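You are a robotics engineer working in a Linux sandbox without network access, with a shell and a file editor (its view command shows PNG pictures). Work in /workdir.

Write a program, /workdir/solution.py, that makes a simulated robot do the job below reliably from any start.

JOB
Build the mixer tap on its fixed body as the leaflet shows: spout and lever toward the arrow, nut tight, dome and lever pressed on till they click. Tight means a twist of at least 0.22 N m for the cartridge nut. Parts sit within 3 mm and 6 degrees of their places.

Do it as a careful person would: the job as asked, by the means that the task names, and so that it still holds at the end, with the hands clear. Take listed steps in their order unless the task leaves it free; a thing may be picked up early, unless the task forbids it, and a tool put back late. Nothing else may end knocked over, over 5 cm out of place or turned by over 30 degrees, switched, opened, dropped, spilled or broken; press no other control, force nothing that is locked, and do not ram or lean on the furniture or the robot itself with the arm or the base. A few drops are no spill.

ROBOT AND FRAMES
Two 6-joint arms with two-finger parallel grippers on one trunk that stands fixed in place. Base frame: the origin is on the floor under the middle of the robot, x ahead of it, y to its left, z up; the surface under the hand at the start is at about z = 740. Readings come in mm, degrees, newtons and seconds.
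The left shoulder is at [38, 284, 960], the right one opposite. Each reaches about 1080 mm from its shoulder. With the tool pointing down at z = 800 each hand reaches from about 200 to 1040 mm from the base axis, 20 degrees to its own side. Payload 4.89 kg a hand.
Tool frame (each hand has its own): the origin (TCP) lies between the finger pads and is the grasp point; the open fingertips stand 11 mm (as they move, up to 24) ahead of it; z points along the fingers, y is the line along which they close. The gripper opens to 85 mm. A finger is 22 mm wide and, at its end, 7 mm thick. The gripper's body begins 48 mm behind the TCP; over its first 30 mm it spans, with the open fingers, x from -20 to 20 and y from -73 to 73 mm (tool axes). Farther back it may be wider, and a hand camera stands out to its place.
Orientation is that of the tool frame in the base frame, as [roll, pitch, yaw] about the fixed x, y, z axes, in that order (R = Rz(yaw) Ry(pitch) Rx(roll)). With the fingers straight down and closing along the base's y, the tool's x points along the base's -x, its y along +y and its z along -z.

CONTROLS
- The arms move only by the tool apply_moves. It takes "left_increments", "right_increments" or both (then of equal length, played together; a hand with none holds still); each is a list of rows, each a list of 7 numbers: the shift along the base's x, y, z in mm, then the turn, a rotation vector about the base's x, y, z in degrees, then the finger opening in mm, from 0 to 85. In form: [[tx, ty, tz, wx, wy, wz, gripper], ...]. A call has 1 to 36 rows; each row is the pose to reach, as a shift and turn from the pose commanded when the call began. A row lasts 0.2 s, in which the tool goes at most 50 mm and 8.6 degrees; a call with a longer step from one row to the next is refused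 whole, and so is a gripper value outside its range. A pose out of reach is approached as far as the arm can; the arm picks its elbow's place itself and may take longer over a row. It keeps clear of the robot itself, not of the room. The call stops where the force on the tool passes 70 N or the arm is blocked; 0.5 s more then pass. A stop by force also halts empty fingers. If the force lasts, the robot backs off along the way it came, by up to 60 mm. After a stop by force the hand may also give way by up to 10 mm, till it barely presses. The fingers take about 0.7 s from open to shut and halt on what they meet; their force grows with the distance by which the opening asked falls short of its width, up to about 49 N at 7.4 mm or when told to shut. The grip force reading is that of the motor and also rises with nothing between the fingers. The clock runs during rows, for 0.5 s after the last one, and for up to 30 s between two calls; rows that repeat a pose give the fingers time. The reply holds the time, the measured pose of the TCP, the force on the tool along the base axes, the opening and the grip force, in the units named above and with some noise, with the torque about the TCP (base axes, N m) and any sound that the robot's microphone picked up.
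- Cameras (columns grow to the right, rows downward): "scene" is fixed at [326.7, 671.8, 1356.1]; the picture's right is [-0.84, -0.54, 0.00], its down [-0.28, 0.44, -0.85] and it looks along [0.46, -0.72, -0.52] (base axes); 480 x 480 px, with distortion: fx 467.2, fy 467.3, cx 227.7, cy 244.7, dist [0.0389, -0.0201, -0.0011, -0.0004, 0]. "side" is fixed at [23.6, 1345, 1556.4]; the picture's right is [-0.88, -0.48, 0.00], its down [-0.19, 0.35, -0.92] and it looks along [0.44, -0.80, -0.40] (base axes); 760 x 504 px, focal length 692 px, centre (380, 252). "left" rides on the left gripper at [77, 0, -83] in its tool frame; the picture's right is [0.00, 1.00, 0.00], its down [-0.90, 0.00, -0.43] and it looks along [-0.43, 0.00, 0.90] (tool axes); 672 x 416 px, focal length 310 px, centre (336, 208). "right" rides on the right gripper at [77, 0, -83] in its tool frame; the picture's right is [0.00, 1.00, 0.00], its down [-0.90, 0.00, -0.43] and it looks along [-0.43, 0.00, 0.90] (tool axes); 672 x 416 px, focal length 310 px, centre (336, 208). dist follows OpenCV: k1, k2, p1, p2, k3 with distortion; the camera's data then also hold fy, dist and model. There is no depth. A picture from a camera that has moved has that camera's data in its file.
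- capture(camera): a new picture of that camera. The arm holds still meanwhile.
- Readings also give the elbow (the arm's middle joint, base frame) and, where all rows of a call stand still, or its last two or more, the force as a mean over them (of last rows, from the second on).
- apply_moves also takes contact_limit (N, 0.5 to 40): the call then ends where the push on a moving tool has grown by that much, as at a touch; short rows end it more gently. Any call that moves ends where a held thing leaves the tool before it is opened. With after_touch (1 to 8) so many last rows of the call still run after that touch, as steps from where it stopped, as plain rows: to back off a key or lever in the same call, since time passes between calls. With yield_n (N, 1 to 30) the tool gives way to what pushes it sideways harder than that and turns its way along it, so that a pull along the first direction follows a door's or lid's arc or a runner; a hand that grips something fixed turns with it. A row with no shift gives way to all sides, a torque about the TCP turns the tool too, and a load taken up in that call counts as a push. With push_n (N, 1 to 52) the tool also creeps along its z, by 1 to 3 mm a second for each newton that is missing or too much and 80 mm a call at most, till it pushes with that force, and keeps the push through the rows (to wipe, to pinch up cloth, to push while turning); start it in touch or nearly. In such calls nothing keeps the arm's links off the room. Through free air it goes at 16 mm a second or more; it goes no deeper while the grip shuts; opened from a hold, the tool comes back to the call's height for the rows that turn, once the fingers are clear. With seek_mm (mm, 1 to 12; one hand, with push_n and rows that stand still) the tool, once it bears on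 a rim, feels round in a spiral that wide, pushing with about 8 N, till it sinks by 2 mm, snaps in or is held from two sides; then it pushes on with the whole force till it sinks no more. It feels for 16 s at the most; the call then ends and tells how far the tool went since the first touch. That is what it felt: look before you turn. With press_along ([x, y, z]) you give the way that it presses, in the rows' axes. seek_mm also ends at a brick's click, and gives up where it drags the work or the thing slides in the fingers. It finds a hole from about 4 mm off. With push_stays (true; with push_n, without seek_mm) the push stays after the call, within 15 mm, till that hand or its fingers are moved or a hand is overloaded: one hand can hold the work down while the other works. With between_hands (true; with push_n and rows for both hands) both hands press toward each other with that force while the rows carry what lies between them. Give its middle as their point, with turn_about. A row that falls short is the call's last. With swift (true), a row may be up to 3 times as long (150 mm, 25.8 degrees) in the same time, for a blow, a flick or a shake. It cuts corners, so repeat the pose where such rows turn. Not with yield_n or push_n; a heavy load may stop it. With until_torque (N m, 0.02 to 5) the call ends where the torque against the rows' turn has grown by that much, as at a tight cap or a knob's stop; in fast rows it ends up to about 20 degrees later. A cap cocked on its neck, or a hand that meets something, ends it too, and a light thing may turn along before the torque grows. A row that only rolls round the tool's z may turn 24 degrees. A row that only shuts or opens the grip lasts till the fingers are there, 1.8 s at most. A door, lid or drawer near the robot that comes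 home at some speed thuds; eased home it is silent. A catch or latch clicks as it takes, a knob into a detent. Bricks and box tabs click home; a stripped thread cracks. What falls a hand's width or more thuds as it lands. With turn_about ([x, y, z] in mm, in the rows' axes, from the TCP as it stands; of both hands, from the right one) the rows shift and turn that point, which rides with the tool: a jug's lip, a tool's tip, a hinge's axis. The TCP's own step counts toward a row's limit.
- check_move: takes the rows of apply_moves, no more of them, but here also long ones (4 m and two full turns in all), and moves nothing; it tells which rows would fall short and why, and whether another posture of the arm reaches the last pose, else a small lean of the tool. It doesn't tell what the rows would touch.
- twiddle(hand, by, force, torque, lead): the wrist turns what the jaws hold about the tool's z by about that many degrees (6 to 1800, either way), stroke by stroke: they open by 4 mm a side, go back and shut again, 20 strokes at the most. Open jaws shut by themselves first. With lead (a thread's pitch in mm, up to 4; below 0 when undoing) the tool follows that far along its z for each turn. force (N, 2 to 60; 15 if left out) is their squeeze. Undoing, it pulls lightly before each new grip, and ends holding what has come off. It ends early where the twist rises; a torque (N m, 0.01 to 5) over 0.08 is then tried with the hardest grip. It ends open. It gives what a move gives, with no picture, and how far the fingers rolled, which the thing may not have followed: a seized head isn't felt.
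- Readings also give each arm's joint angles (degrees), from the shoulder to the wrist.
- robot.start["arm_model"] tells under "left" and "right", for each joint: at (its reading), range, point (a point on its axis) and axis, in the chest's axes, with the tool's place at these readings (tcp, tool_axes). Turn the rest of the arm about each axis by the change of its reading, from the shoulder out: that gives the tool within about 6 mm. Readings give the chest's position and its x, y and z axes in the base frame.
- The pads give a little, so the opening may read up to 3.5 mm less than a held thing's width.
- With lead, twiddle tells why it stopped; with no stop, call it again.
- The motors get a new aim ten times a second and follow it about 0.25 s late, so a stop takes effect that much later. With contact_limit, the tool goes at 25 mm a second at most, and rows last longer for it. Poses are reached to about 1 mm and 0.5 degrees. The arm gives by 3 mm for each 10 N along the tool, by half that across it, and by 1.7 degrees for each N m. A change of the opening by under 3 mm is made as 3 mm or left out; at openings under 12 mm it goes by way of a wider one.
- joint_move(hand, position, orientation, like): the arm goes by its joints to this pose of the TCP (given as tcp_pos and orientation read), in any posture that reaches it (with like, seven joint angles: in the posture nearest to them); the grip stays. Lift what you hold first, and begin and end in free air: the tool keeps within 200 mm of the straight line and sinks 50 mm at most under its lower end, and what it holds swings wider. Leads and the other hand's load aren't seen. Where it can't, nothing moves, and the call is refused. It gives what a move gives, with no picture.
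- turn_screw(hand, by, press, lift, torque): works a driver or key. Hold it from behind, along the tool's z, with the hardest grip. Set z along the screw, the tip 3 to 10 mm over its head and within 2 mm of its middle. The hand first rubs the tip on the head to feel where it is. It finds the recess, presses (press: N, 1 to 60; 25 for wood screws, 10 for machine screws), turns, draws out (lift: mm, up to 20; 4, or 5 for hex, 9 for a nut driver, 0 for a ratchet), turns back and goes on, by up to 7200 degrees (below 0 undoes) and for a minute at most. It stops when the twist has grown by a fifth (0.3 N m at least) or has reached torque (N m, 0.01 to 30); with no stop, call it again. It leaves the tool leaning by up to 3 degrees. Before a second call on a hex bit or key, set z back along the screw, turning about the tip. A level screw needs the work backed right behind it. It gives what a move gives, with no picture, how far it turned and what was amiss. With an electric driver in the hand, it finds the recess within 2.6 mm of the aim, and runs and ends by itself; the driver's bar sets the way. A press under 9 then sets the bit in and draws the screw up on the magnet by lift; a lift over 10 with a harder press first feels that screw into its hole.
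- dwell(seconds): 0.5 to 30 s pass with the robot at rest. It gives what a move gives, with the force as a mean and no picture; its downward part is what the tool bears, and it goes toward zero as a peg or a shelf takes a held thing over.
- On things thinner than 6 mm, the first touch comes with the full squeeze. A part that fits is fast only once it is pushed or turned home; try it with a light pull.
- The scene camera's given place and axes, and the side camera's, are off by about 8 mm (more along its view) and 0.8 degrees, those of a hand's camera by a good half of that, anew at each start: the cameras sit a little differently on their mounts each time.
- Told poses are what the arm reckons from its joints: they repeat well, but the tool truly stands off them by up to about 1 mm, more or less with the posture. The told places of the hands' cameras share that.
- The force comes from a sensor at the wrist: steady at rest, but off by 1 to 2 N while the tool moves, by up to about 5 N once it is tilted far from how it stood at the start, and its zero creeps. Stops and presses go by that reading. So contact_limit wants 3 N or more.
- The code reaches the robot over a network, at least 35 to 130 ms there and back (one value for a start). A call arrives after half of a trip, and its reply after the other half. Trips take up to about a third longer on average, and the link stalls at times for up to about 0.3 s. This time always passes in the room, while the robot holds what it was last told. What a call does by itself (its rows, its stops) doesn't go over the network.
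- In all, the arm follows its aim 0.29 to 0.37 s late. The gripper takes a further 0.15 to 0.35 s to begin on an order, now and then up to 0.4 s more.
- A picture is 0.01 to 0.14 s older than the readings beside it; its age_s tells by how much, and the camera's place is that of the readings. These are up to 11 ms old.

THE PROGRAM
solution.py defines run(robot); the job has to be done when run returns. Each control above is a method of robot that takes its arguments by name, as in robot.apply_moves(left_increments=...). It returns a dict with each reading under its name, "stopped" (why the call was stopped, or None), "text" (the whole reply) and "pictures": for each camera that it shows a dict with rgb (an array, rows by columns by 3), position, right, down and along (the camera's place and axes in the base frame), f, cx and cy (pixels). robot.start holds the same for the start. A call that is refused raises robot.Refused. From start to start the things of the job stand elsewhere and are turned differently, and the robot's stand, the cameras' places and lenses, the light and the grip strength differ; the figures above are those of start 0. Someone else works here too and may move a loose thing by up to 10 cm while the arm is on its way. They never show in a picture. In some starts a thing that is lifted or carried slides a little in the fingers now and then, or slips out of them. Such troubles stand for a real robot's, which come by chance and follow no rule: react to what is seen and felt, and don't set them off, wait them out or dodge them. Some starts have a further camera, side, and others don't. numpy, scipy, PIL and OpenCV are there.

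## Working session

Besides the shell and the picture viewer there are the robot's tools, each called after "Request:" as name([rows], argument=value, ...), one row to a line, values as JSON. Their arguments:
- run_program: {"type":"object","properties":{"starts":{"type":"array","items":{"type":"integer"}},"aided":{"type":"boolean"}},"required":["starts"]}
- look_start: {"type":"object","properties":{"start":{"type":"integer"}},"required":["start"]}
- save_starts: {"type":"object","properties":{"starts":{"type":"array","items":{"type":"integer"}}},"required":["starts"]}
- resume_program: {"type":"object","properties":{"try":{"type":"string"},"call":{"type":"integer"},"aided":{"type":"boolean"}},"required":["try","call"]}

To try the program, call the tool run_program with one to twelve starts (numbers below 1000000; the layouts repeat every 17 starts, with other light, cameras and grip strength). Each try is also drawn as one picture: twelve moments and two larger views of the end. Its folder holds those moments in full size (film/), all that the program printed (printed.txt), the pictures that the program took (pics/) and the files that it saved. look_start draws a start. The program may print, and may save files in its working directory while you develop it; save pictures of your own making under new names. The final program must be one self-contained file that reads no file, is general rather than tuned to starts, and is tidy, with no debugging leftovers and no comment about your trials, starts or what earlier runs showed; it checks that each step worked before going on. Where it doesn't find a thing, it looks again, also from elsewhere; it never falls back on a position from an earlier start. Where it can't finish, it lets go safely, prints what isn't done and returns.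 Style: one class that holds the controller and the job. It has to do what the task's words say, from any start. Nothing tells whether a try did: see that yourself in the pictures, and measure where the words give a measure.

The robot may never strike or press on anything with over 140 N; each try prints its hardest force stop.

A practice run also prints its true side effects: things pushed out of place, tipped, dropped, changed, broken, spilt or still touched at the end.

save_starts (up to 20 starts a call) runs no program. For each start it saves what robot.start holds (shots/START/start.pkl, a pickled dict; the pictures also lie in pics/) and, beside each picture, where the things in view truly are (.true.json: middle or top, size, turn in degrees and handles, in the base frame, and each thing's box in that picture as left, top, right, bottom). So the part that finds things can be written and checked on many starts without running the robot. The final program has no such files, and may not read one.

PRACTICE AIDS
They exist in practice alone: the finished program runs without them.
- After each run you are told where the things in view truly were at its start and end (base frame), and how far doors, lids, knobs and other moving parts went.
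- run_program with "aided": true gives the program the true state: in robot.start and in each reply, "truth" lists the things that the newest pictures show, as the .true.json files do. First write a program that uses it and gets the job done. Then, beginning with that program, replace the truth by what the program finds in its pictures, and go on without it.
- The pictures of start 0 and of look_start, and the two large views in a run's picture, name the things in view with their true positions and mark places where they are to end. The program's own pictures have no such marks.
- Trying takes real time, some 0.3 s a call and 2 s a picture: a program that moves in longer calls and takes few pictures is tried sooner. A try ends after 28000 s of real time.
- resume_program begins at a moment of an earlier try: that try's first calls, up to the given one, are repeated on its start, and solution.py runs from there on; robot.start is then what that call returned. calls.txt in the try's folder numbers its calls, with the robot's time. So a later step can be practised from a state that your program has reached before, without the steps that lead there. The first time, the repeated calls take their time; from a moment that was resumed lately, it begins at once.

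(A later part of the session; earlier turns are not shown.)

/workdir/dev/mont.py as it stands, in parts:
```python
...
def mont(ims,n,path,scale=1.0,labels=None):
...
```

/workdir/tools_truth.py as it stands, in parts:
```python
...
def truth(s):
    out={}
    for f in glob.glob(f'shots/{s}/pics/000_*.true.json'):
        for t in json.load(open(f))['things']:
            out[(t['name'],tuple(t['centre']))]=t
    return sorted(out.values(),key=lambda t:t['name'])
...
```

View /tmp/a.png

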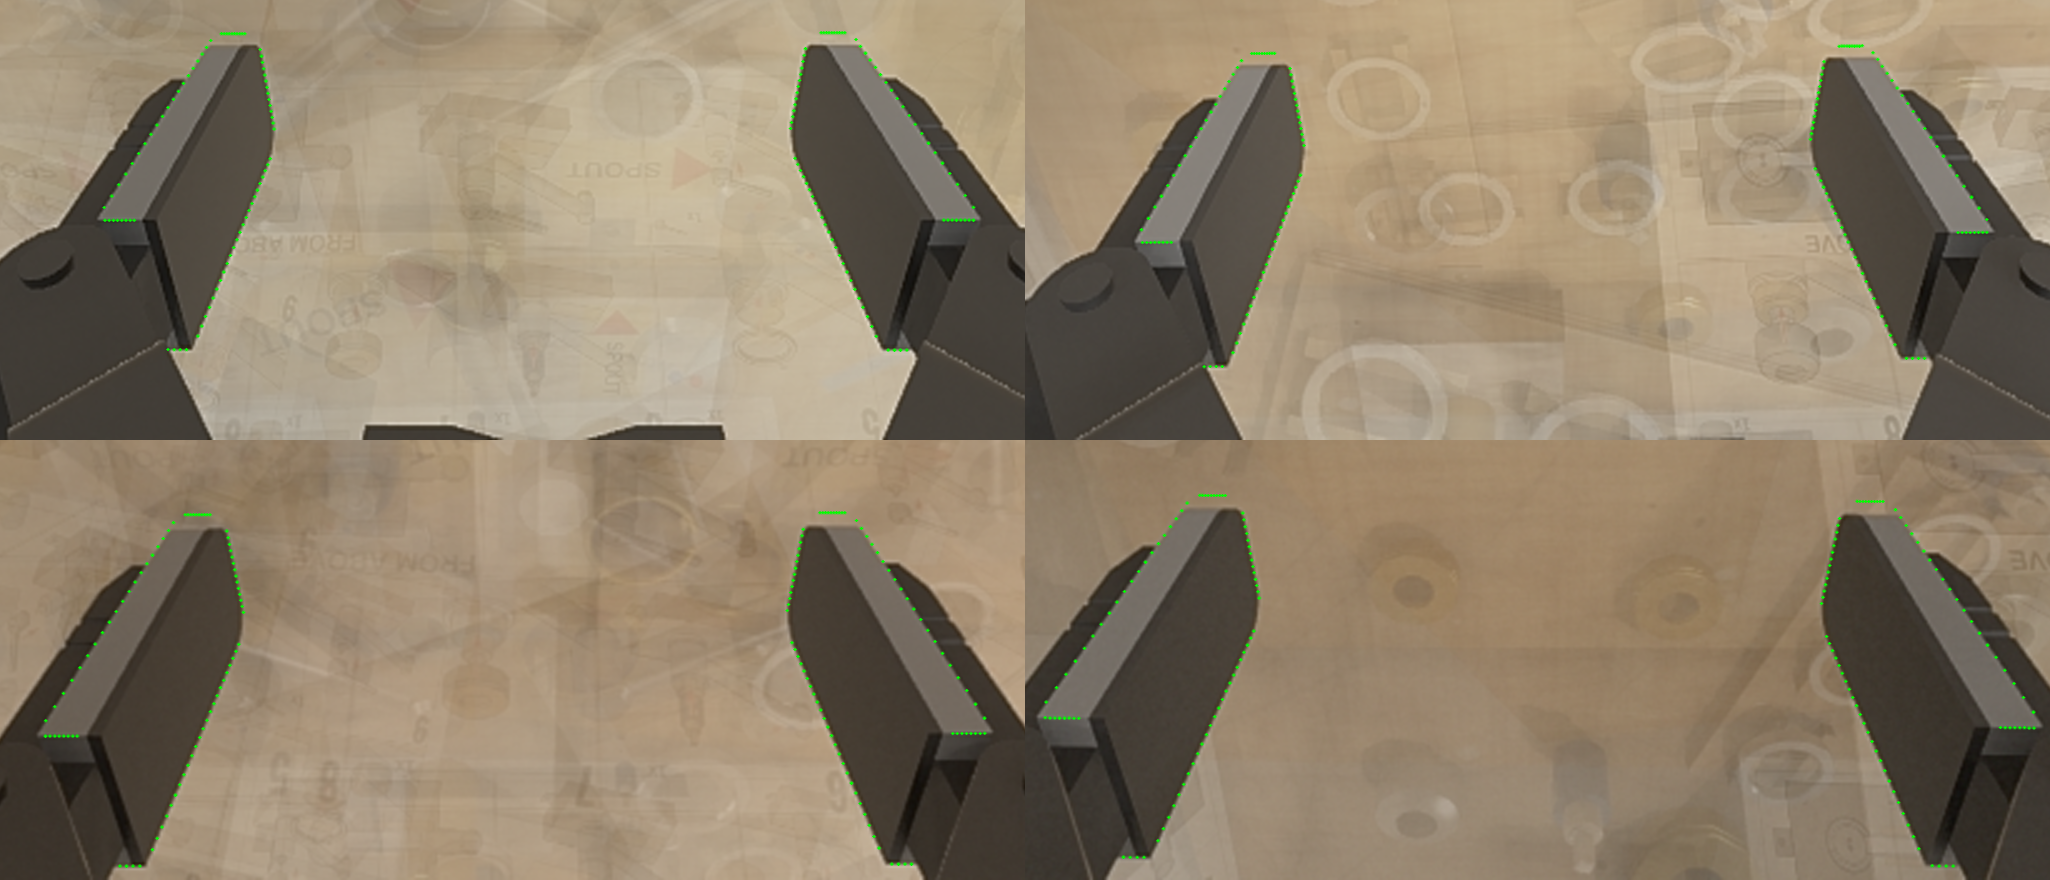

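```bash
cd /workdir; ls; ls dev; cat solution.py; cat dev/base.py; cat dev/cal.py; cat dev/core.py
```

```text
dev
pics
runs
shots
solution.py
start0
tools_truth.py
ba.pkl
base.py
cal.py
core.py
mont.py
pad.pkl
t_alpha.py
t_cal2.py
t_geo.py
t_geo2.py
t_geo3.py
t_pad.py
t_pad2.py
import numpy as np, cv2, pickle
from scipy.spatial.transform import Rotation as Rot

def rpy(o): return Rot.from_euler('xyz', o, degrees=True).as_matrix()
def rz(a): return Rot.from_euler('z', a, degrees=True).as_matrix()
def ry(a): return Rot.from_euler('y', a, degrees=True).as_matrix()
def rx(a): return Rot.from_euler('x', a, degrees=True).as_matrix()
DOWN = np.diag([-1., 1., -1.])
CAM = np.array([77., 0, -83.])
ALONG = np.array([-0.4311, 0, 0.9023])

class B:
    def __init__(s, robot):
        s.r = robot; s.last = robot.start; s.grip = {'left': 85., 'right': 85.}; s.n = 0
    def pose(s, h):
        return np.array(s.last[h + '_tcp_pos'], float), rpy(s.last[h + '_orientation'])
    def go(s, h, p, R=None, grip=None, step=45., turn=8., hold=1, **kw):
        p0, R0 = s.pose(h)
        if R is None: R = R0
        if grip is not None: s.grip[h] = grip
        d = np.array(p, float) - p0
        w = Rot.from_matrix(R @ R0.T).as_rotvec(degrees=True)
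        n = max(1, int(np.ceil(max(np.linalg.norm(d) / step, np.linalg.norm(w) / turn))))
        n = min(n, 36 - hold)
        rows = [[*(d * k / n), *(w * k / n), s.grip[h]] for k in range(1, n + 1)]
        rows += [rows[-1]] * hold
        s.last = s.r.apply_moves(**{h + '_increments': [[float(v) for v in r] for r in rows]}, **kw)
        return s.last
    def cam_go(s, h, campos, R):
        return s.go(h, np.array(campos) - R @ CAM, R)
    def snap(s, c):
        rep = s.r.capture(camera=c)
        return rep

def run(robot):
    b = B(robot)
    out = {}
    def rec(name, h):
        rep = b.snap(h)
        pic = dict(rep['pictures'][h]); pic['tcp'] = b.pose(h); pic['truth'] = rep.get('truth')
        pic['w'] = b.last[h + '_gripper_width']
        out[name] = pic
    b.go('left', [480, 480, 1030], DOWN)
    for k, (x, y, z, yaw, tilt) in enumerate(((560, -160, 1000, 0, 0), (700, -20, 1000, -90, 0), (790, -160, 980, 0, 10), (720, -300, 1000, 90, 0), (640, -200, 920, 20, -20), (600, -200, 920, -20, 20))):
        b.go('right', [x, y, z], rz(yaw) @ ry(-tilt) @ DOWN, hold=2); rec(f'R{k}', 'right')
    b.go('right', [480, -450, 1030], DOWN)
    for k, (x, y, z, yaw, tilt) in enumerate(((560, 460, 1000, 0, 0), (560, 140, 1000, 0, 0), (720, 120, 1000, 90, 0), (790, 140, 980, 0, 10), (810, 460, 980, 0, 10), (720, 560, 1000, -90, 0), (680, 300, 930, -20, -20), (620, 300, 930, 20, 20), (740, 300, 950, 140, 0), (740, 300, 950, -140, 0))):
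        if k == 9: b.go('left', [x, y, z], DOWN)
        b.go('left', [x, y, z], rz(yaw) @ ry(-tilt) @ DOWN, hold=2); rec(f'L{k}', 'left')
    pickle.dump(out, open('views.pkl', 'wb'))
import numpy as np, cv2, pickle
from scipy.spatial.transform import Rotation as Rot

def rpy(o): return Rot.from_euler('xyz', o, degrees=True).as_matrix()
def rz(a): return Rot.from_euler('z', a, degrees=True).as_matrix()
def ry(a): return Rot.from_euler('y', a, degrees=True).as_matrix()
def rx(a): return Rot.from_euler('x', a, degrees=True).as_matrix()
DOWN = np.diag([-1., 1., -1.])
CAM = np.array([77., 0, -83.])
ALONG = np.array([-0.4311, 0, 0.9023])

class B:
    def __init__(s, robot):
        s.r = robot; s.last = robot.start; s.grip = {'left': 85., 'right': 85.}; s.n = 0
    def pose(s, h):
        return np.array(s.last[h + '_tcp_pos'], float), rpy(s.last[h + '_orientation'])
    def go(s, h, p, R=None, grip=None, step=45., turn=8., hold=1, **kw):
        p0, R0 = s.pose(h)
        if R is None: R = R0
        if grip is not None: s.grip[h] = grip
        d = np.array(p, float) - p0
        w = Rot.from_matrix(R @ R0.T).as_rotvec(degrees=True)
        n = max(1, int(np.ceil(max(np.linalg.norm(d) / step, np.linalg.norm(w) / turn))))
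        n = min(n, 36 - hold)
        rows = [[*(d * k / n), *(w * k / n), s.grip[h]] for k in range(1, n + 1)]
        rows += [rows[-1]] * hold
        s.last = s.r.apply_moves(**{h + '_increments': [[float(v) for v in r] for r in rows]}, **kw)
        return s.last
    def cam_go(s, h, campos, R):
        return s.go(h, np.array(campos) - R @ CAM, R)
    def snap(s, c):
        rep = s.r.capture(camera=c)
        return rep
import numpy as np; np.set_printoptions(suppress=True, linewidth=200)
import cv2, pickle, time, sys
from scipy.spatial.transform import Rotation as Rot
from scipy.optimize import least_squares
from base import *
A0 = np.array([[0, 1, 0], [-0.9023, 0, -0.4311], [-0.4311, 0, 0.9023]]).T   # camera axes in the tool
def told(p, mode):
    if mode == 'cam':
        R = np.array([p['right'], p['down'], p['along']]).T
        U, _, V = np.linalg.svd(R)
        return np.array(p['position']), U @ V
    t, R = p['tcp']
    return t + R @ CAM, R @ A0
def corrected(pose, x):
    c, R = pose
    return c + R @ x[:3], R @ Rot.from_rotvec(x[3:6], degrees=True).as_matrix()
F, CX, CY = 310.2, 336., 208.
def project(pose, P, off=0.5):
    q = (P - pose[0]) @ pose[1]
    return np.stack([F * q[..., 0] / q[..., 2] + CX - off, F * q[..., 1] / q[..., 2] + CY - off], -1)
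def onplane(pose, uv, z, off=0.5):
    d = np.stack([(uv[..., 0] - CX + off) / F, (uv[..., 1] - CY + off) / F, np.ones(uv.shape[:-1])], -1) @ pose[1].T
    return pose[0] + d * ((z - pose[0][2]) / d[..., 2])[..., None]
def fmask():
    m = np.full((416, 672), 255, np.uint8)
    for pts in ([(0, 350), (110, 320), (170, 245), (255, 245), (255, 330), (215, 416), (0, 416)], [(672, 350), (562, 320), (502, 245), (417, 245), (417, 330), (457, 416), (672, 416)]):
        cv2.fillPoly(m, [np.array(pts)], 0)
    m[395:] = 0
    return m
def ortho(img, pose, G):
    uv = project(pose, G).astype(np.float32)
    return cv2.remap(img, uv[..., 0], uv[..., 1], cv2.INTER_LINEAR)
def matches(pics, poses, centre, z, reach, half=230, res=1.0, P=20):
    n = int(2 * half / res)
    xs = centre[0] - half + np.arange(n) * res; ys = centre[1] - half + np.arange(n) * res
    G = np.stack([*np.meshgrid(xs, ys, indexing='ij'), np.full((n, n), z)], -1)
    O, M = [], []
    for p, pose in zip(pics, poses):
        g = np.log(cv2.cvtColor(p['rgb'], cv2.COLOR_RGB2GRAY).astype(np.float32) + 15)
        o = ortho(g, pose, G)
        O.append(cv2.GaussianBlur(o, (0, 0), 1.0) - cv2.GaussianBlur(o, (0, 0), 4))
        M.append(cv2.erode(ortho(fmask(), pose, G), np.ones((2 * P + 9,) * 2), borderValue=0) > 254)
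    out = []
    S = reach
    for a in range(len(pics)):
        for b in range(a + 1, len(pics)):
            for i in range(P + S, n - P - S, 20):
                for j in range(P + S, n - P - S, 20):
                    if not (M[a][i, j] and M[b][i, j]): continue
                    s = cv2.matchTemplate(O[b][i - P - S:i + P + S + 1, j - P - S:j + P + S + 1], O[a][i - P:i + P + 1, j - P:j + P + 1], cv2.TM_CCOEFF_NORMED)
                    _, mx, _, (v, u) = cv2.minMaxLoc(s)
                    if mx < 0.6 or not (0 < u < 2 * S and 0 < v < 2 * S): continue
                    w = s[u - 1:u + 2, v - 1:v + 2]
                    g = np.array([w[2, 1] - w[0, 1], w[1, 2] - w[1, 0]]) / 2
                    hx = (w[2, 2] + w[0, 0] - w[0, 2] - w[2, 0]) / 4
                    H = -np.array([[w[2, 1] + w[0, 1] - 2 * mx, hx], [hx, w[1, 2] + w[1, 0] - 2 * mx]])
                    if np.linalg.eigvalsh(H)[0] < 0.004: continue
                    d = np.linalg.solve(H, g)
                    Q = G[i, j] + [*(res * (np.array([u - S, v - S]) + d)), 0]
                    L = np.linalg.cholesky(H / np.trace(H)).T
                    out.append((a, b, project(poses[a], G[i, j]), project(poses[b], Q), L))
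    return out
def calibrate(pics, mode, centre, zprior=None, verbose=True, x=None):
    base = [told(p, mode) for p in pics]
    x = np.array([0, 0, 0, 0, 0, 0, 740.]) if x is None else x
    for reach, sc in ((16, 1.0), (4, 0.3)):
        t0 = time.time()
        m = matches(pics, [corrected(b, x) for b in base], centre, x[6], reach)
        a = np.array([k[0] for k in m]); b = np.array([k[1] for k in m]); ua = np.array([k[2] for k in m]); ub = np.array([k[3] for k in m]); L = np.array([k[4] for k in m])
        def f(x):
            d = np.zeros((len(m), 3)); h = 0
            for k, bp in enumerate(base):
                pose = corrected(bp, x); h += (pose[0][2] - x[6]) / len(base)
                d[a == k] += onplane(pose, ua[a == k], x[6]); d[b == k] -= onplane(pose, ub[b == k], x[6])
            return np.einsum('nij,nj->ni', L, d[:, :2]) * 300 / h
        pw = np.array([.05] * 3 + [.5] * 3 + [zprior or 0.02]); x0 = np.array([0] * 6 + [740.])
        for s in (8 * sc, 4 * sc, 2 * sc, sc, sc, sc, sc):
            r = f(x); w = np.repeat(1 / np.sqrt(1 + (r ** 2).sum(1) / s ** 2), 2) ** 1.5
            J = np.stack([(f(x + 1e-3 * e) - r).ravel() / 1e-3 for e in np.eye(7)], 1)
            x = x - np.linalg.lstsq(np.vstack([J * w[:, None], np.diag(pw)]), np.r_[r.ravel() * w, pw * (x - x0)], rcond=None)[0]
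        r = np.linalg.norm(f(x), axis=1)
    if verbose: print(mode, len(m), 'x', np.round(x, 2), 'tool', np.round(A0 @ x[:3], 2), 'med', np.median(r).round(3), 'inl', (r < .5).mean().round(2), round(time.time() - t0, 1))
    return x
if __name__ == '__main__':
    v = pickle.load(open('../runs/005_start0/views.pkl', 'rb'))
    for mode in ('cam', 'tcp'):
        for ks in (range(12), (0, 1, 2, 8, 10), (0, 2, 10, 4, 6), (1, 8, 5, 11, 9)):
            calibrate([v[f'cal{k}'] for k in ks], mode, (787, 115), zprior=5 if 8 in ks and 10 in ks and len(ks)<6 else None)
        calibrate([v[f'rcal{k}'] for k in range(6)], mode, (740, -150))
import numpy as np; np.set_printoptions(suppress=True, linewidth=200)
import cv2, pickle
from scipy.spatial.transform import Rotation as Rot
from base import rpy, rz, ry, rx, DOWN, CAM
A0 = np.array([[0, 1, 0], [-0.9023, 0, -0.4311], [-0.4311, 0, 0.9023]]).T
def rotv(v): return Rot.from_rotvec(v, degrees=True).as_matrix()
def mkview(pic, c, R):
    img = np.sqrt(pic['rgb'].astype(np.float32) / 255 + 0.02)
    return dict(img=img, rgb=pic['rgb'], c=np.array(c, float), R=R, f=pic['f'], cx=pic['cx'] - .5, cy=pic['cy'] - .5)
def project(v, P):
    q = (P - v['c']) @ v['R']
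    return np.stack([v['f'] * q[..., 0] / q[..., 2] + v['cx'], v['f'] * q[..., 1] / q[..., 2] + v['cy']], -1)
def onplane(v, uv, z):
    uv = np.asarray(uv, float)
    d = np.stack([(uv[..., 0] - v['cx']) / v['f'], (uv[..., 1] - v['cy']) / v['f'], np.ones(uv.shape[:-1])], -1) @ v['R'].T
    return v['c'] + d * ((z - v['c'][2]) / d[..., 2])[..., None]
def sample(img, uv):
    uv = uv.astype(np.float32)
    return cv2.remap(img, uv[..., 0], uv[..., 1], cv2.INTER_CUBIC, borderMode=cv2.BORDER_REPLICATE)
def edge_near(img, uv, n, reach, sign=None):
    s = np.arange(-reach - 1.5, reach + 1.51, 0.5)
    t = np.stack([-n[:, 1], n[:, 0]], 1)
    prof = sum(sample(img, uv[:, None] + n[:, None] * s[None, :, None] + k * t[:, None]) for k in (-1.2, 0, 1.2)) / 3
    d = (prof[:, 4:] + prof[:, 3:-1] - prof[:, 1:-3] - prof[:, :-4]) / 3
    s = s[2:-2]
    g = np.linalg.norm(d, axis=2)
    if sign is not None:
        g = np.where(sign[:, None] * d.sum(2) < 0, 0, g)
    peak = (g[:, 1:-1] >= g[:, :-2]) & (g[:, 1:-1] > g[:, 2:])
    val = peak * g[:, 1:-1] * np.exp(-0.5 * (s[1:-1] / reach) ** 2)
    k = val.argmax(1) + 1; i = np.arange(len(k))
    a, b, c = g[i, k - 1], g[i, k], g[i, k + 1]
    off = s[k] + 0.25 * (a - c) / np.minimum(a - 2 * b + c, -1e-6)
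    return np.where(val.max(1) > 0, off, 0), np.where(val.max(1) > 0, b, 0)
def fit(imgs, curves, x, prior, reaches, sign=None, floor=0.03):
    """curves(x) -> per view (uv, uv_ahead, usable)"""
    x = np.array(x, float); x0 = x.copy(); prior = 1 / np.asarray(prior, float)
    for reach in reaches:
        cur = curves(x); N, O, G, K = [], [], [], []
        for img, (uv, ahead, ok) in zip(imgs, cur):
            ok = ok & (uv[:, 0] > 3) & (uv[:, 0] < img.shape[1] - 4) & (uv[:, 1] > 3) & (uv[:, 1] < img.shape[0] - 4)
            t = (ahead - uv)[ok]; t /= np.linalg.norm(t, axis=1)[:, None] + 1e-9
            n = np.stack([t[:, 1], -t[:, 0]], 1)
            o, g = edge_near(img, uv[ok], n, reach, None if sign is None else sign[ok]) if ok.any() else (np.zeros(0),) * 2
            N.append(n); O.append(o); G.append(g); K.append(ok)
        o = np.concatenate(O); g = np.concatenate(G)
        J = np.stack([np.concatenate([((m[0] - c[0])[k] * n).sum(1) for m, c, k, n in zip(curves(x + 0.01 * e), cur, K, N)]) / 0.01 for e in np.eye(len(x))], 1)
        dx = np.zeros(len(x))
        for sc in (reach, reach / 2, reach / 3, reach / 4):
            w = np.minimum(g / floor, 1) / (1 + ((o - J @ dx) / max(sc, .4)) ** 2)
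            dx = np.linalg.lstsq(np.vstack([J * w[:, None], np.diag(prior)]), np.r_[o * w, prior * (x0 - x)], rcond=None)[0]
        x = x + dx
    return x, o - J @ dx, g
def tip(w): return 11 + np.sqrt(57.5 ** 2 - (w / 2 - 5.7) ** 2) - 44.2
def seg(a, b, n):
    a, b = np.array(a, float), np.array(b, float)
    P = a + np.linspace(0, 1, n)[:, None] * (b - a)
    return P, P + (b - a) / np.linalg.norm(b - a) * .1
def pads(w, th=7.5, L=37.5, hw=11., dw=0, fin=None):
    out = []; z = tip(w); S = []
    for s in (1, -1):
        y = s * (w / 2 + dw); yo = s * (w / 2 + dw + th)
        for a, b, n, sg in (((hw, y + s, z), (hw, yo - s, z), 8, 1), ((hw - 3, y, z), (-hw + 3, y, z), 14, -1), ((-hw, y, z - 3), (-hw, y, z - L + 2), 24, -1),
                        ((hw, yo, z - 3), (hw, yo, z - 6), 4, -1), ((hw, yo, z - 10), (hw, yo, z - L + 1), 14, 0), ((hw, y + 2.5 * s, z - L), (hw, yo - s, z - L), 8, 0), ((-hw, y + .5 * s, z - L), (-hw, y + 3 * s, z - L), 4, 0)):
            out.append(seg(a, b, n)); S += [sg * s] * n
    return np.vstack([o[0] for o in out]), np.vstack([o[1] for o in out]), np.array(S)
def toolview(pic, x):
    return mkview(pic, CAM + x[:3], rotv(x[3:6]) @ A0)
def draw(rgb, uvs, scale=3, box=None, gamma=.7):
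    im = cv2.resize((255 * (rgb[:, :, ::-1] / 255.) ** gamma).astype(np.uint8), None, fx=scale, fy=scale, interpolation=cv2.INTER_CUBIC)
    for uv in uvs:
        if np.isfinite(uv).all() and np.abs(uv).max() < 2000:
            cv2.circle(im, (int(round(((uv[0] + .5) * scale - .5) * 4)), int(round(((uv[1] + .5) * scale - .5) * 4))), 4, (0, 255, 0), -1, cv2.LINE_AA, 2)
    if box is not None:
        x0, y0, x1, y1 = [int(max(0, b) * scale) for b in box]; im = im[y0:y1, x0:x1]
    return im
```

```bash
cd /workdir; cat dev/t_pad2.py; cat dev/mont.py; cat tools_truth.py; ls runs; ls runs/007_start34; ls shots/0 shots/0/pics
```

```text
from core import *
from mont import *
import glob
ba=pickle.load(open('ba.pkl','rb'))
data=[]
for s in range(34,51):
    v=pickle.load(open(glob.glob(f'../runs/*_start{s}/views.pkl')[0],'rb'))
    for h in 'LR':
        pics=[p for k,p in v.items() if k[0]==h]
        m=np.mean([p['rgb'] for p in pics],0)
        x=ba[s,h]
        data.append((dict(pics[0],rgb=m),np.r_[A0@x[:3],A0@x[3:6]],np.mean([p['w'] for p in pics])))
def model(q):
    # q: front x, back x, inner y at tip, inner y at root, outer y at tip, outer y at root, tip z, root z
    xf,xb,yt,yr,ot,orr,zt,zr=q
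    out=[]
    for s in (1,-1):
        I=lambda x,t:np.array([x,s*(yt+(yr-yt)*t),zt+(zr-zt)*t]); O=lambda x,t:np.array([x,s*(ot+(orr-ot)*t),zt+(zr-zt)*t])
        y=np.array([0,s,0])
        for a,b,n in ((I(xf,0)+2*y,O(xf,0)-1*y,10),(I(xf-3,0),I(xb+3,0),14),(I(xb,.1),I(xb,.95),24),(O(xf,.05),O(xf,.95),20),(I(xf,1)+2.5*y,O(xf,1)-1*y,8),(I(xb,1)+.7*y,I(xb,1)+3*y,4)):
            out.append(seg(a,b,n))
    return np.vstack([o[0] for o in out]),np.vstack([o[1] for o in out])
def lin(pic,x,q,reach):
    u=toolview(pic,x); P,Q=model(q)
    uv=project(u,P); t=project(u,Q)-uv; t/=np.linalg.norm(t,axis=1)[:,None]; n=np.stack([t[:,1],-t[:,0]],1)
    o,g=edge_near(u['img'],uv,n,reach); g=g*(uv[:,1]<411)
    def pr(x,q): return project(dict(u,c=CAM+x[:3],R=rotv(x[3:6])@A0),model(q)[0])
    Jx=np.stack([((pr(x+.01*e,q)-uv)*n).sum(1)/.01 for e in np.eye(6)],1)
    Jq=np.stack([((pr(x,q+.01*e)-uv)*n).sum(1)/.01 for e in np.eye(8)],1)
    return o,g,Jx,Jq
q=np.array([11,-11,42.6,42.6,50.1,50.1,10.9,-26.5]); X=np.array([d[1] for d in data]); N=len(data)
for reach in (6,5,4,3,2,2,1.5,1.5):
    H=np.zeros((6*N+8,)*2); b=np.zeros(6*N+8); res=[]
    for i,d in enumerate(data):
        o,g,Jx,Jq=lin(d[0],X[i],q,reach); w=np.minimum(g/.03,1)/(1+(o/(reach/2))**2)
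        J=np.hstack([Jx,Jq])*w[:,None]; idx=np.r_[6*i:6*i+6,6*N:6*N+8]
        H[np.ix_(idx,idx)]+=J.T@J; b[idx]+=J.T@(o*w)
        pw=1/np.array([.8,.8,1,.08,.08,.08])**2; H[idx[:6],idx[:6]]+=pw; b[idx[:6]]+=pw*(d[1]-X[i]); res.append(np.median(abs(o)))
    s=np.linalg.solve(H,b); X+=s[:-8].reshape(N,6); q=q+s[-8:]
    print(reach,q.round(2),np.mean(res).round(3))
D=X-np.array([d[1] for d in data]); print(D.mean(0).round(2),D.std(0).round(2)); print(X.mean(0).round(2),X.std(0).round(2)); print([round(d[2],2) for d in data])
pickle.dump((q,X),open('pad.pkl','wb'))
mont([draw(d[0]['rgb'],project(toolview(d[0],x),model(q)[0]),2.5,(130,240,540,416)) for d,x in list(zip(data,X))[:4]],2,'/tmp/a.png')
import cv2,numpy as np
def mont(ims,n,path,scale=1.0,labels=None):
    ims=[cv2.resize(i,None,fx=scale,fy=scale,interpolation=cv2.INTER_CUBIC) if scale!=1 else i.copy() for i in ims]
    H=max(i.shape[0] for i in ims);W=max(i.shape[1] for i in ims)
    ims=[cv2.copyMakeBorder(i,0,H-i.shape[0],0,W-i.shape[1],cv2.BORDER_CONSTANT) for i in ims]
    if labels:
        for i,l in zip(ims,labels): cv2.putText(i,str(l),(4,16),0,0.55,(0,255,255),1,cv2.LINE_AA)
    while len(ims)%n: ims.append(np.zeros_like(ims[0]))
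    cv2.imwrite(path,np.vstack([np.hstack(ims[i:i+n]) for i in range(0,len(ims),n)]))
import json,glob,pickle,sys
def truth(s):
    out={}
    for f in glob.glob(f'shots/{s}/pics/000_*.true.json'):
        for t in json.load(open(f))['things']:
            out[(t['name'],tuple(t['centre']))]=t
    return sorted(out.values(),key=lambda t:t['name'])
if __name__=='__main__':
    for s in range(17):
        d=pickle.load(open(f'shots/{s}/start.pkl','rb'))
        print('--',s,d['left_tcp_pos'],d['right_tcp_pos'],d['chest position'],d['chest axes'][0])
        for t in truth(s):
            print('   ',t['name'].ljust(15),t['centre'],t['size'],t['yaw'],t['tilt'],t['foot_top_z'],{k:v for k,v in t.items() if k not in('name','centre','size','yaw','tilt','foot_top_z','box')})
002_start0
003_start0
005_start0
006_start0
007_start34
007_start35
007_start36
007_start37
007_start38
007_start39
007_start40
007_start41
007_start42
008_start43
008_start44
008_start45
008_start46
008_start47
008_start48
008_start49
008_start50
calls.txt
film
film.png
pics
printed.txt
solution.py
views.pkl
shots/0:
pics
start.pkl

shots/0/pics:
000_left.json
000_left.png
000_left.true.json
000_right.json
000_right.png
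000_right.true.json
000_scene.json
000_scene.png
000_scene.true.json
000_side.json
000_side.png
000_side.true.json
```

View /workdir/start0/pics/000_scene.png

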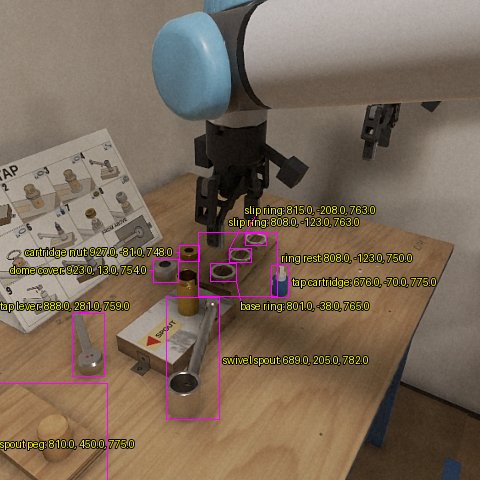

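```bash
cd /workdir/dev; cat > /tmp/v.py <<'E'
import sys; sys.path.insert(0,'/workdir/dev')
import pickle,glob
from mont import *
s=int(sys.argv[1])
v=pickle.load(open(glob.glob(f'/workdir/runs/*_start{s}/views.pkl')[0],'rb'))
ks=sys.argv[2].split(',')
mont([v[k]['rgb'][:,:,::-1] for k in ks],3,'/tmp/a.png',1,ks)
print(v[ks[0]]['truth'])
E
python /tmp/v.py 34 R0,R1,R2,L0,L1,L2,L3,L4,L5; python -c "
import sys; sys.path.insert(0,'/workdir'); import os; os.chdir('/workdir')
from tools_truth import truth
for s in range(17):
    print(s,' | '.join(f\"{t['name'][:6]} {t['centre'][0]:.0f},{t['centre'][1]:.0f},{t['centre'][2]:.0f}\"+(f\" y{t['yaw']:.0f} t{t['tilt']:.0f}\" if t['name'][:3] in('spo','lev') else '') for t in truth(s)))
"
```

```text
[{'name': 'base ring', 'centre': [801.0, -38.0, 765.0], 'size': [57.0, 57.0, 8.0], 'yaw': -85.0, 'tilt': 0, 'foot_top_z': [761.0, 769.0]}, {'name': 'slip ring', 'centre': [808.0, -123.0, 763.0], 'size': [53.0, 53.0, 4.0], 'yaw': -85.0, 'tilt': 0, 'foot_top_z': [761.0, 765.0]}, {'name': 'slip ring', 'centre': [815.0, -208.0, 763.0], 'size': [53.0, 53.0, 4.0], 'yaw': -85.0, 'tilt': 0, 'foot_top_z': [761.0, 765.0]}, {'name': 'swivel spout', 'centre': [689.0, 205.0, 782.0], 'size': [212.0, 53.0, 94.0], 'yaw': 110.0, 'tilt': 5, 'foot_top_z': [726.0, 838.0]}, {'name': 'tap cartridge', 'centre': [676.0, -70.0, 775.0], 'size': [35.0, 38.0, 70.0], 'yaw': 139.0, 'tilt': 0, 'foot_top_z': [740.0, 810.0]}, {'name': 'cartridge nut', 'centre': [927.0, -81.0, 748.0], 'size': [48.0, 48.0, 16.0], 'yaw': 172.0, 'tilt': 0, 'foot_top_z': [740.0, 756.0]}, {'name': 'dome cover', 'centre': [923.0, 13.0, 754.0], 'size': [55.0, 55.0, 28.0], 'yaw': -92.0, 'tilt': 0, 'foot_top_z': [740.0, 768.0]}, {'name': 'tap lever', 'centre': [888.0, 281.0, 759.0], 'size': [132.0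, 44.0, 39.0], 'yaw': 149.0, 'tilt': 0, 'foot_top_z': [740.0, 779.0]}, {'name': 'ring rest', 'centre': [808.0, -123.0, 750.0], 'size': [250.0, 85.0, 21.0], 'yaw': -85.0, 'tilt': 0, 'foot_top_z': [740.0, 761.0]}, {'name': 'spout peg', 'centre': [810.0, 450.0, 775.0], 'size': [90.0, 200.0, 70.0], 'yaw': -90.0, 'tilt': 0, 'foot_top_z': [740.0, 810.0]}]
0 base r 801,-38,765 | cartri 927,-81,748 | dome c 923,13,754 | ring r 808,-123,750 | slip r 808,-123,763 | slip r 815,-208,763 | spout  810,450,775 y-90 t0 | swivel 689,205,782 | tap ca 676,-70,775 | tap le 888,281,759
1 base r 571,41,765 | cartri 786,-84,748 | dome c 793,89,754 | ring r 541,-39,750 | slip r 541,-39,763 | slip r 511,-118,763 | spout  710,550,775 y-90 t0 | swivel 588,330,787 | tap ca 693,64,775 | tap le 827,290,759
2 base r 633,75,765 | cartri 873,181,748 | dome c 854,48,754 | ring r 659,-6,750 | slip r 659,-6,763 | slip r 685,-87,763 | spout  760,550,775 y-90 t0 | swivel 623,335,768 | tap ca 885,-75,775 | tap le 882,347,759
3 base r 711,3,765 | cartri 923,238,748 | dome c 887,-23,754 | ring r 721,-81,750 | slip r 721,-81,763 | slip r 732,-165,763 | swivel 678,158,768 | tap ca 804,-281,775 | tap le 646,355,759
4 base r 681,25,765 | cartri 837,186,748 | dome c 828,64,754 | ring r 656,-57,750 | slip r 656,-57,763 | slip r 632,-138,763 | swivel 655,386,783 | tap ca 919,83,775 | tap le 906,318,759
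5 base r 714,-107,765 | cartri 883,-125,748 | dome c 881,8,754 | ring r 728,-191,750 | slip r 728,-191,763 | slip r 742,-275,763 | swivel 696,251,782 | tap ca 901,134,775 | tap le 885,260,759
6 base r 684,-101,765 | cartri 826,-268,748 | dome c 873,-182,754 | ring r 705,-183,750 | slip r 705,-183,763 | slip r 726,-266,763 | swivel 702,236,768 | tap ca 876,-79,775 | tap le 915,206,759
7 base r 704,-61,765 | cartri 557,-6,748 | dome c 903,-195,754 | slip r 718,-145,763 | slip r 732,-229,763 | spout  696,451,775 y-107 t0 | swivel 643,405,768 | tap ca 860,64,775 | tap le 861,243,759
8 base r 623,-25,765 | cartri 799,-209,748 | dome c 860,-64,754 | ring r 658,-102,750 | slip r 658,-102,763 | slip r 693,-180,763 | spout  760,450,775 y-90 t0 | swivel 670,353,768 | tap ca 868,32,775 | tap le 868,246,759
9 base r 651,9,765 | cartri 731,-298,748 | dome c 779,-78,754 | ring r 662,-75,750 | slip r 662,-75,763 | slip r 674,-159,763 | swivel 618,168,768 | tap ca 754,346,775 | tap le 900,355,759
10 base r 555,61,765 | cartri 723,-110,748 | dome c 879,-185,754 | ring r 540,-23,750 | slip r 540,-23,763 | slip r 524,-106,763 | spout  688,580,775 y-109 t0 | swivel 704,615,776 | tap ca 741,89,775 | tap le 723,454,759
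11 base r 628,-52,765 | cartri 612,116,748 | dome c 908,-148,754 | ring r 676,-123,750 | slip r 676,-123,763 | slip r 724,-193,763 | spout  688,389,775 y-70 t0 | swivel 592,285,768 | tap ca 637,207,775 | tap le 892,335,759
12 base r 665,57,765 | cartri 832,-11,748 | dome c 817,110,754 | mixer  1017,229,873 | ring r 676,-27,750 | slip r 676,-27,763 | slip r 687,-111,763 | spout  690,463,775 y-113 t0 | swivel 682,503,777 | tap ca 801,-155,775 | tap le 808,244,759
13 base r 581,105,765 | cartri 831,232,748 | dome c 853,-80,754 | ring r 611,26,750 | slip r 611,26,763 | slip r 641,-54,763 | swivel 847,575,804 | tap ca 824,55,775 | tap le 801,400,759
14 base r 668,-35,765 | cartri 926,115,748 | dome c 844,-134,754 | ring r 700,-113,750 | slip r 700,-113,763 | slip r 732,-192,763 | swivel 858,493,804 | tap ca 899,-4,775 | tap le 863,328,759
15 base r 702,80,765 | cartri 859,-176,748 | dome c 969,-10,754 | ring r 672,1,750 | slip r 672,1,763 | slip r 642,-79,763 | swivel 804,575,804 | tap ca 920,131,775 | tap le 748,432,759
16 base r 654,27,765 | cartri 818,58,748 | dome c 885,-170,754 | ring r 671,-56,750 | slip r 671,-56,763 | slip r 688,-139,763 | swivel 777,572,774 | tap ca 692,177,775 | tap le 893,358,759
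```

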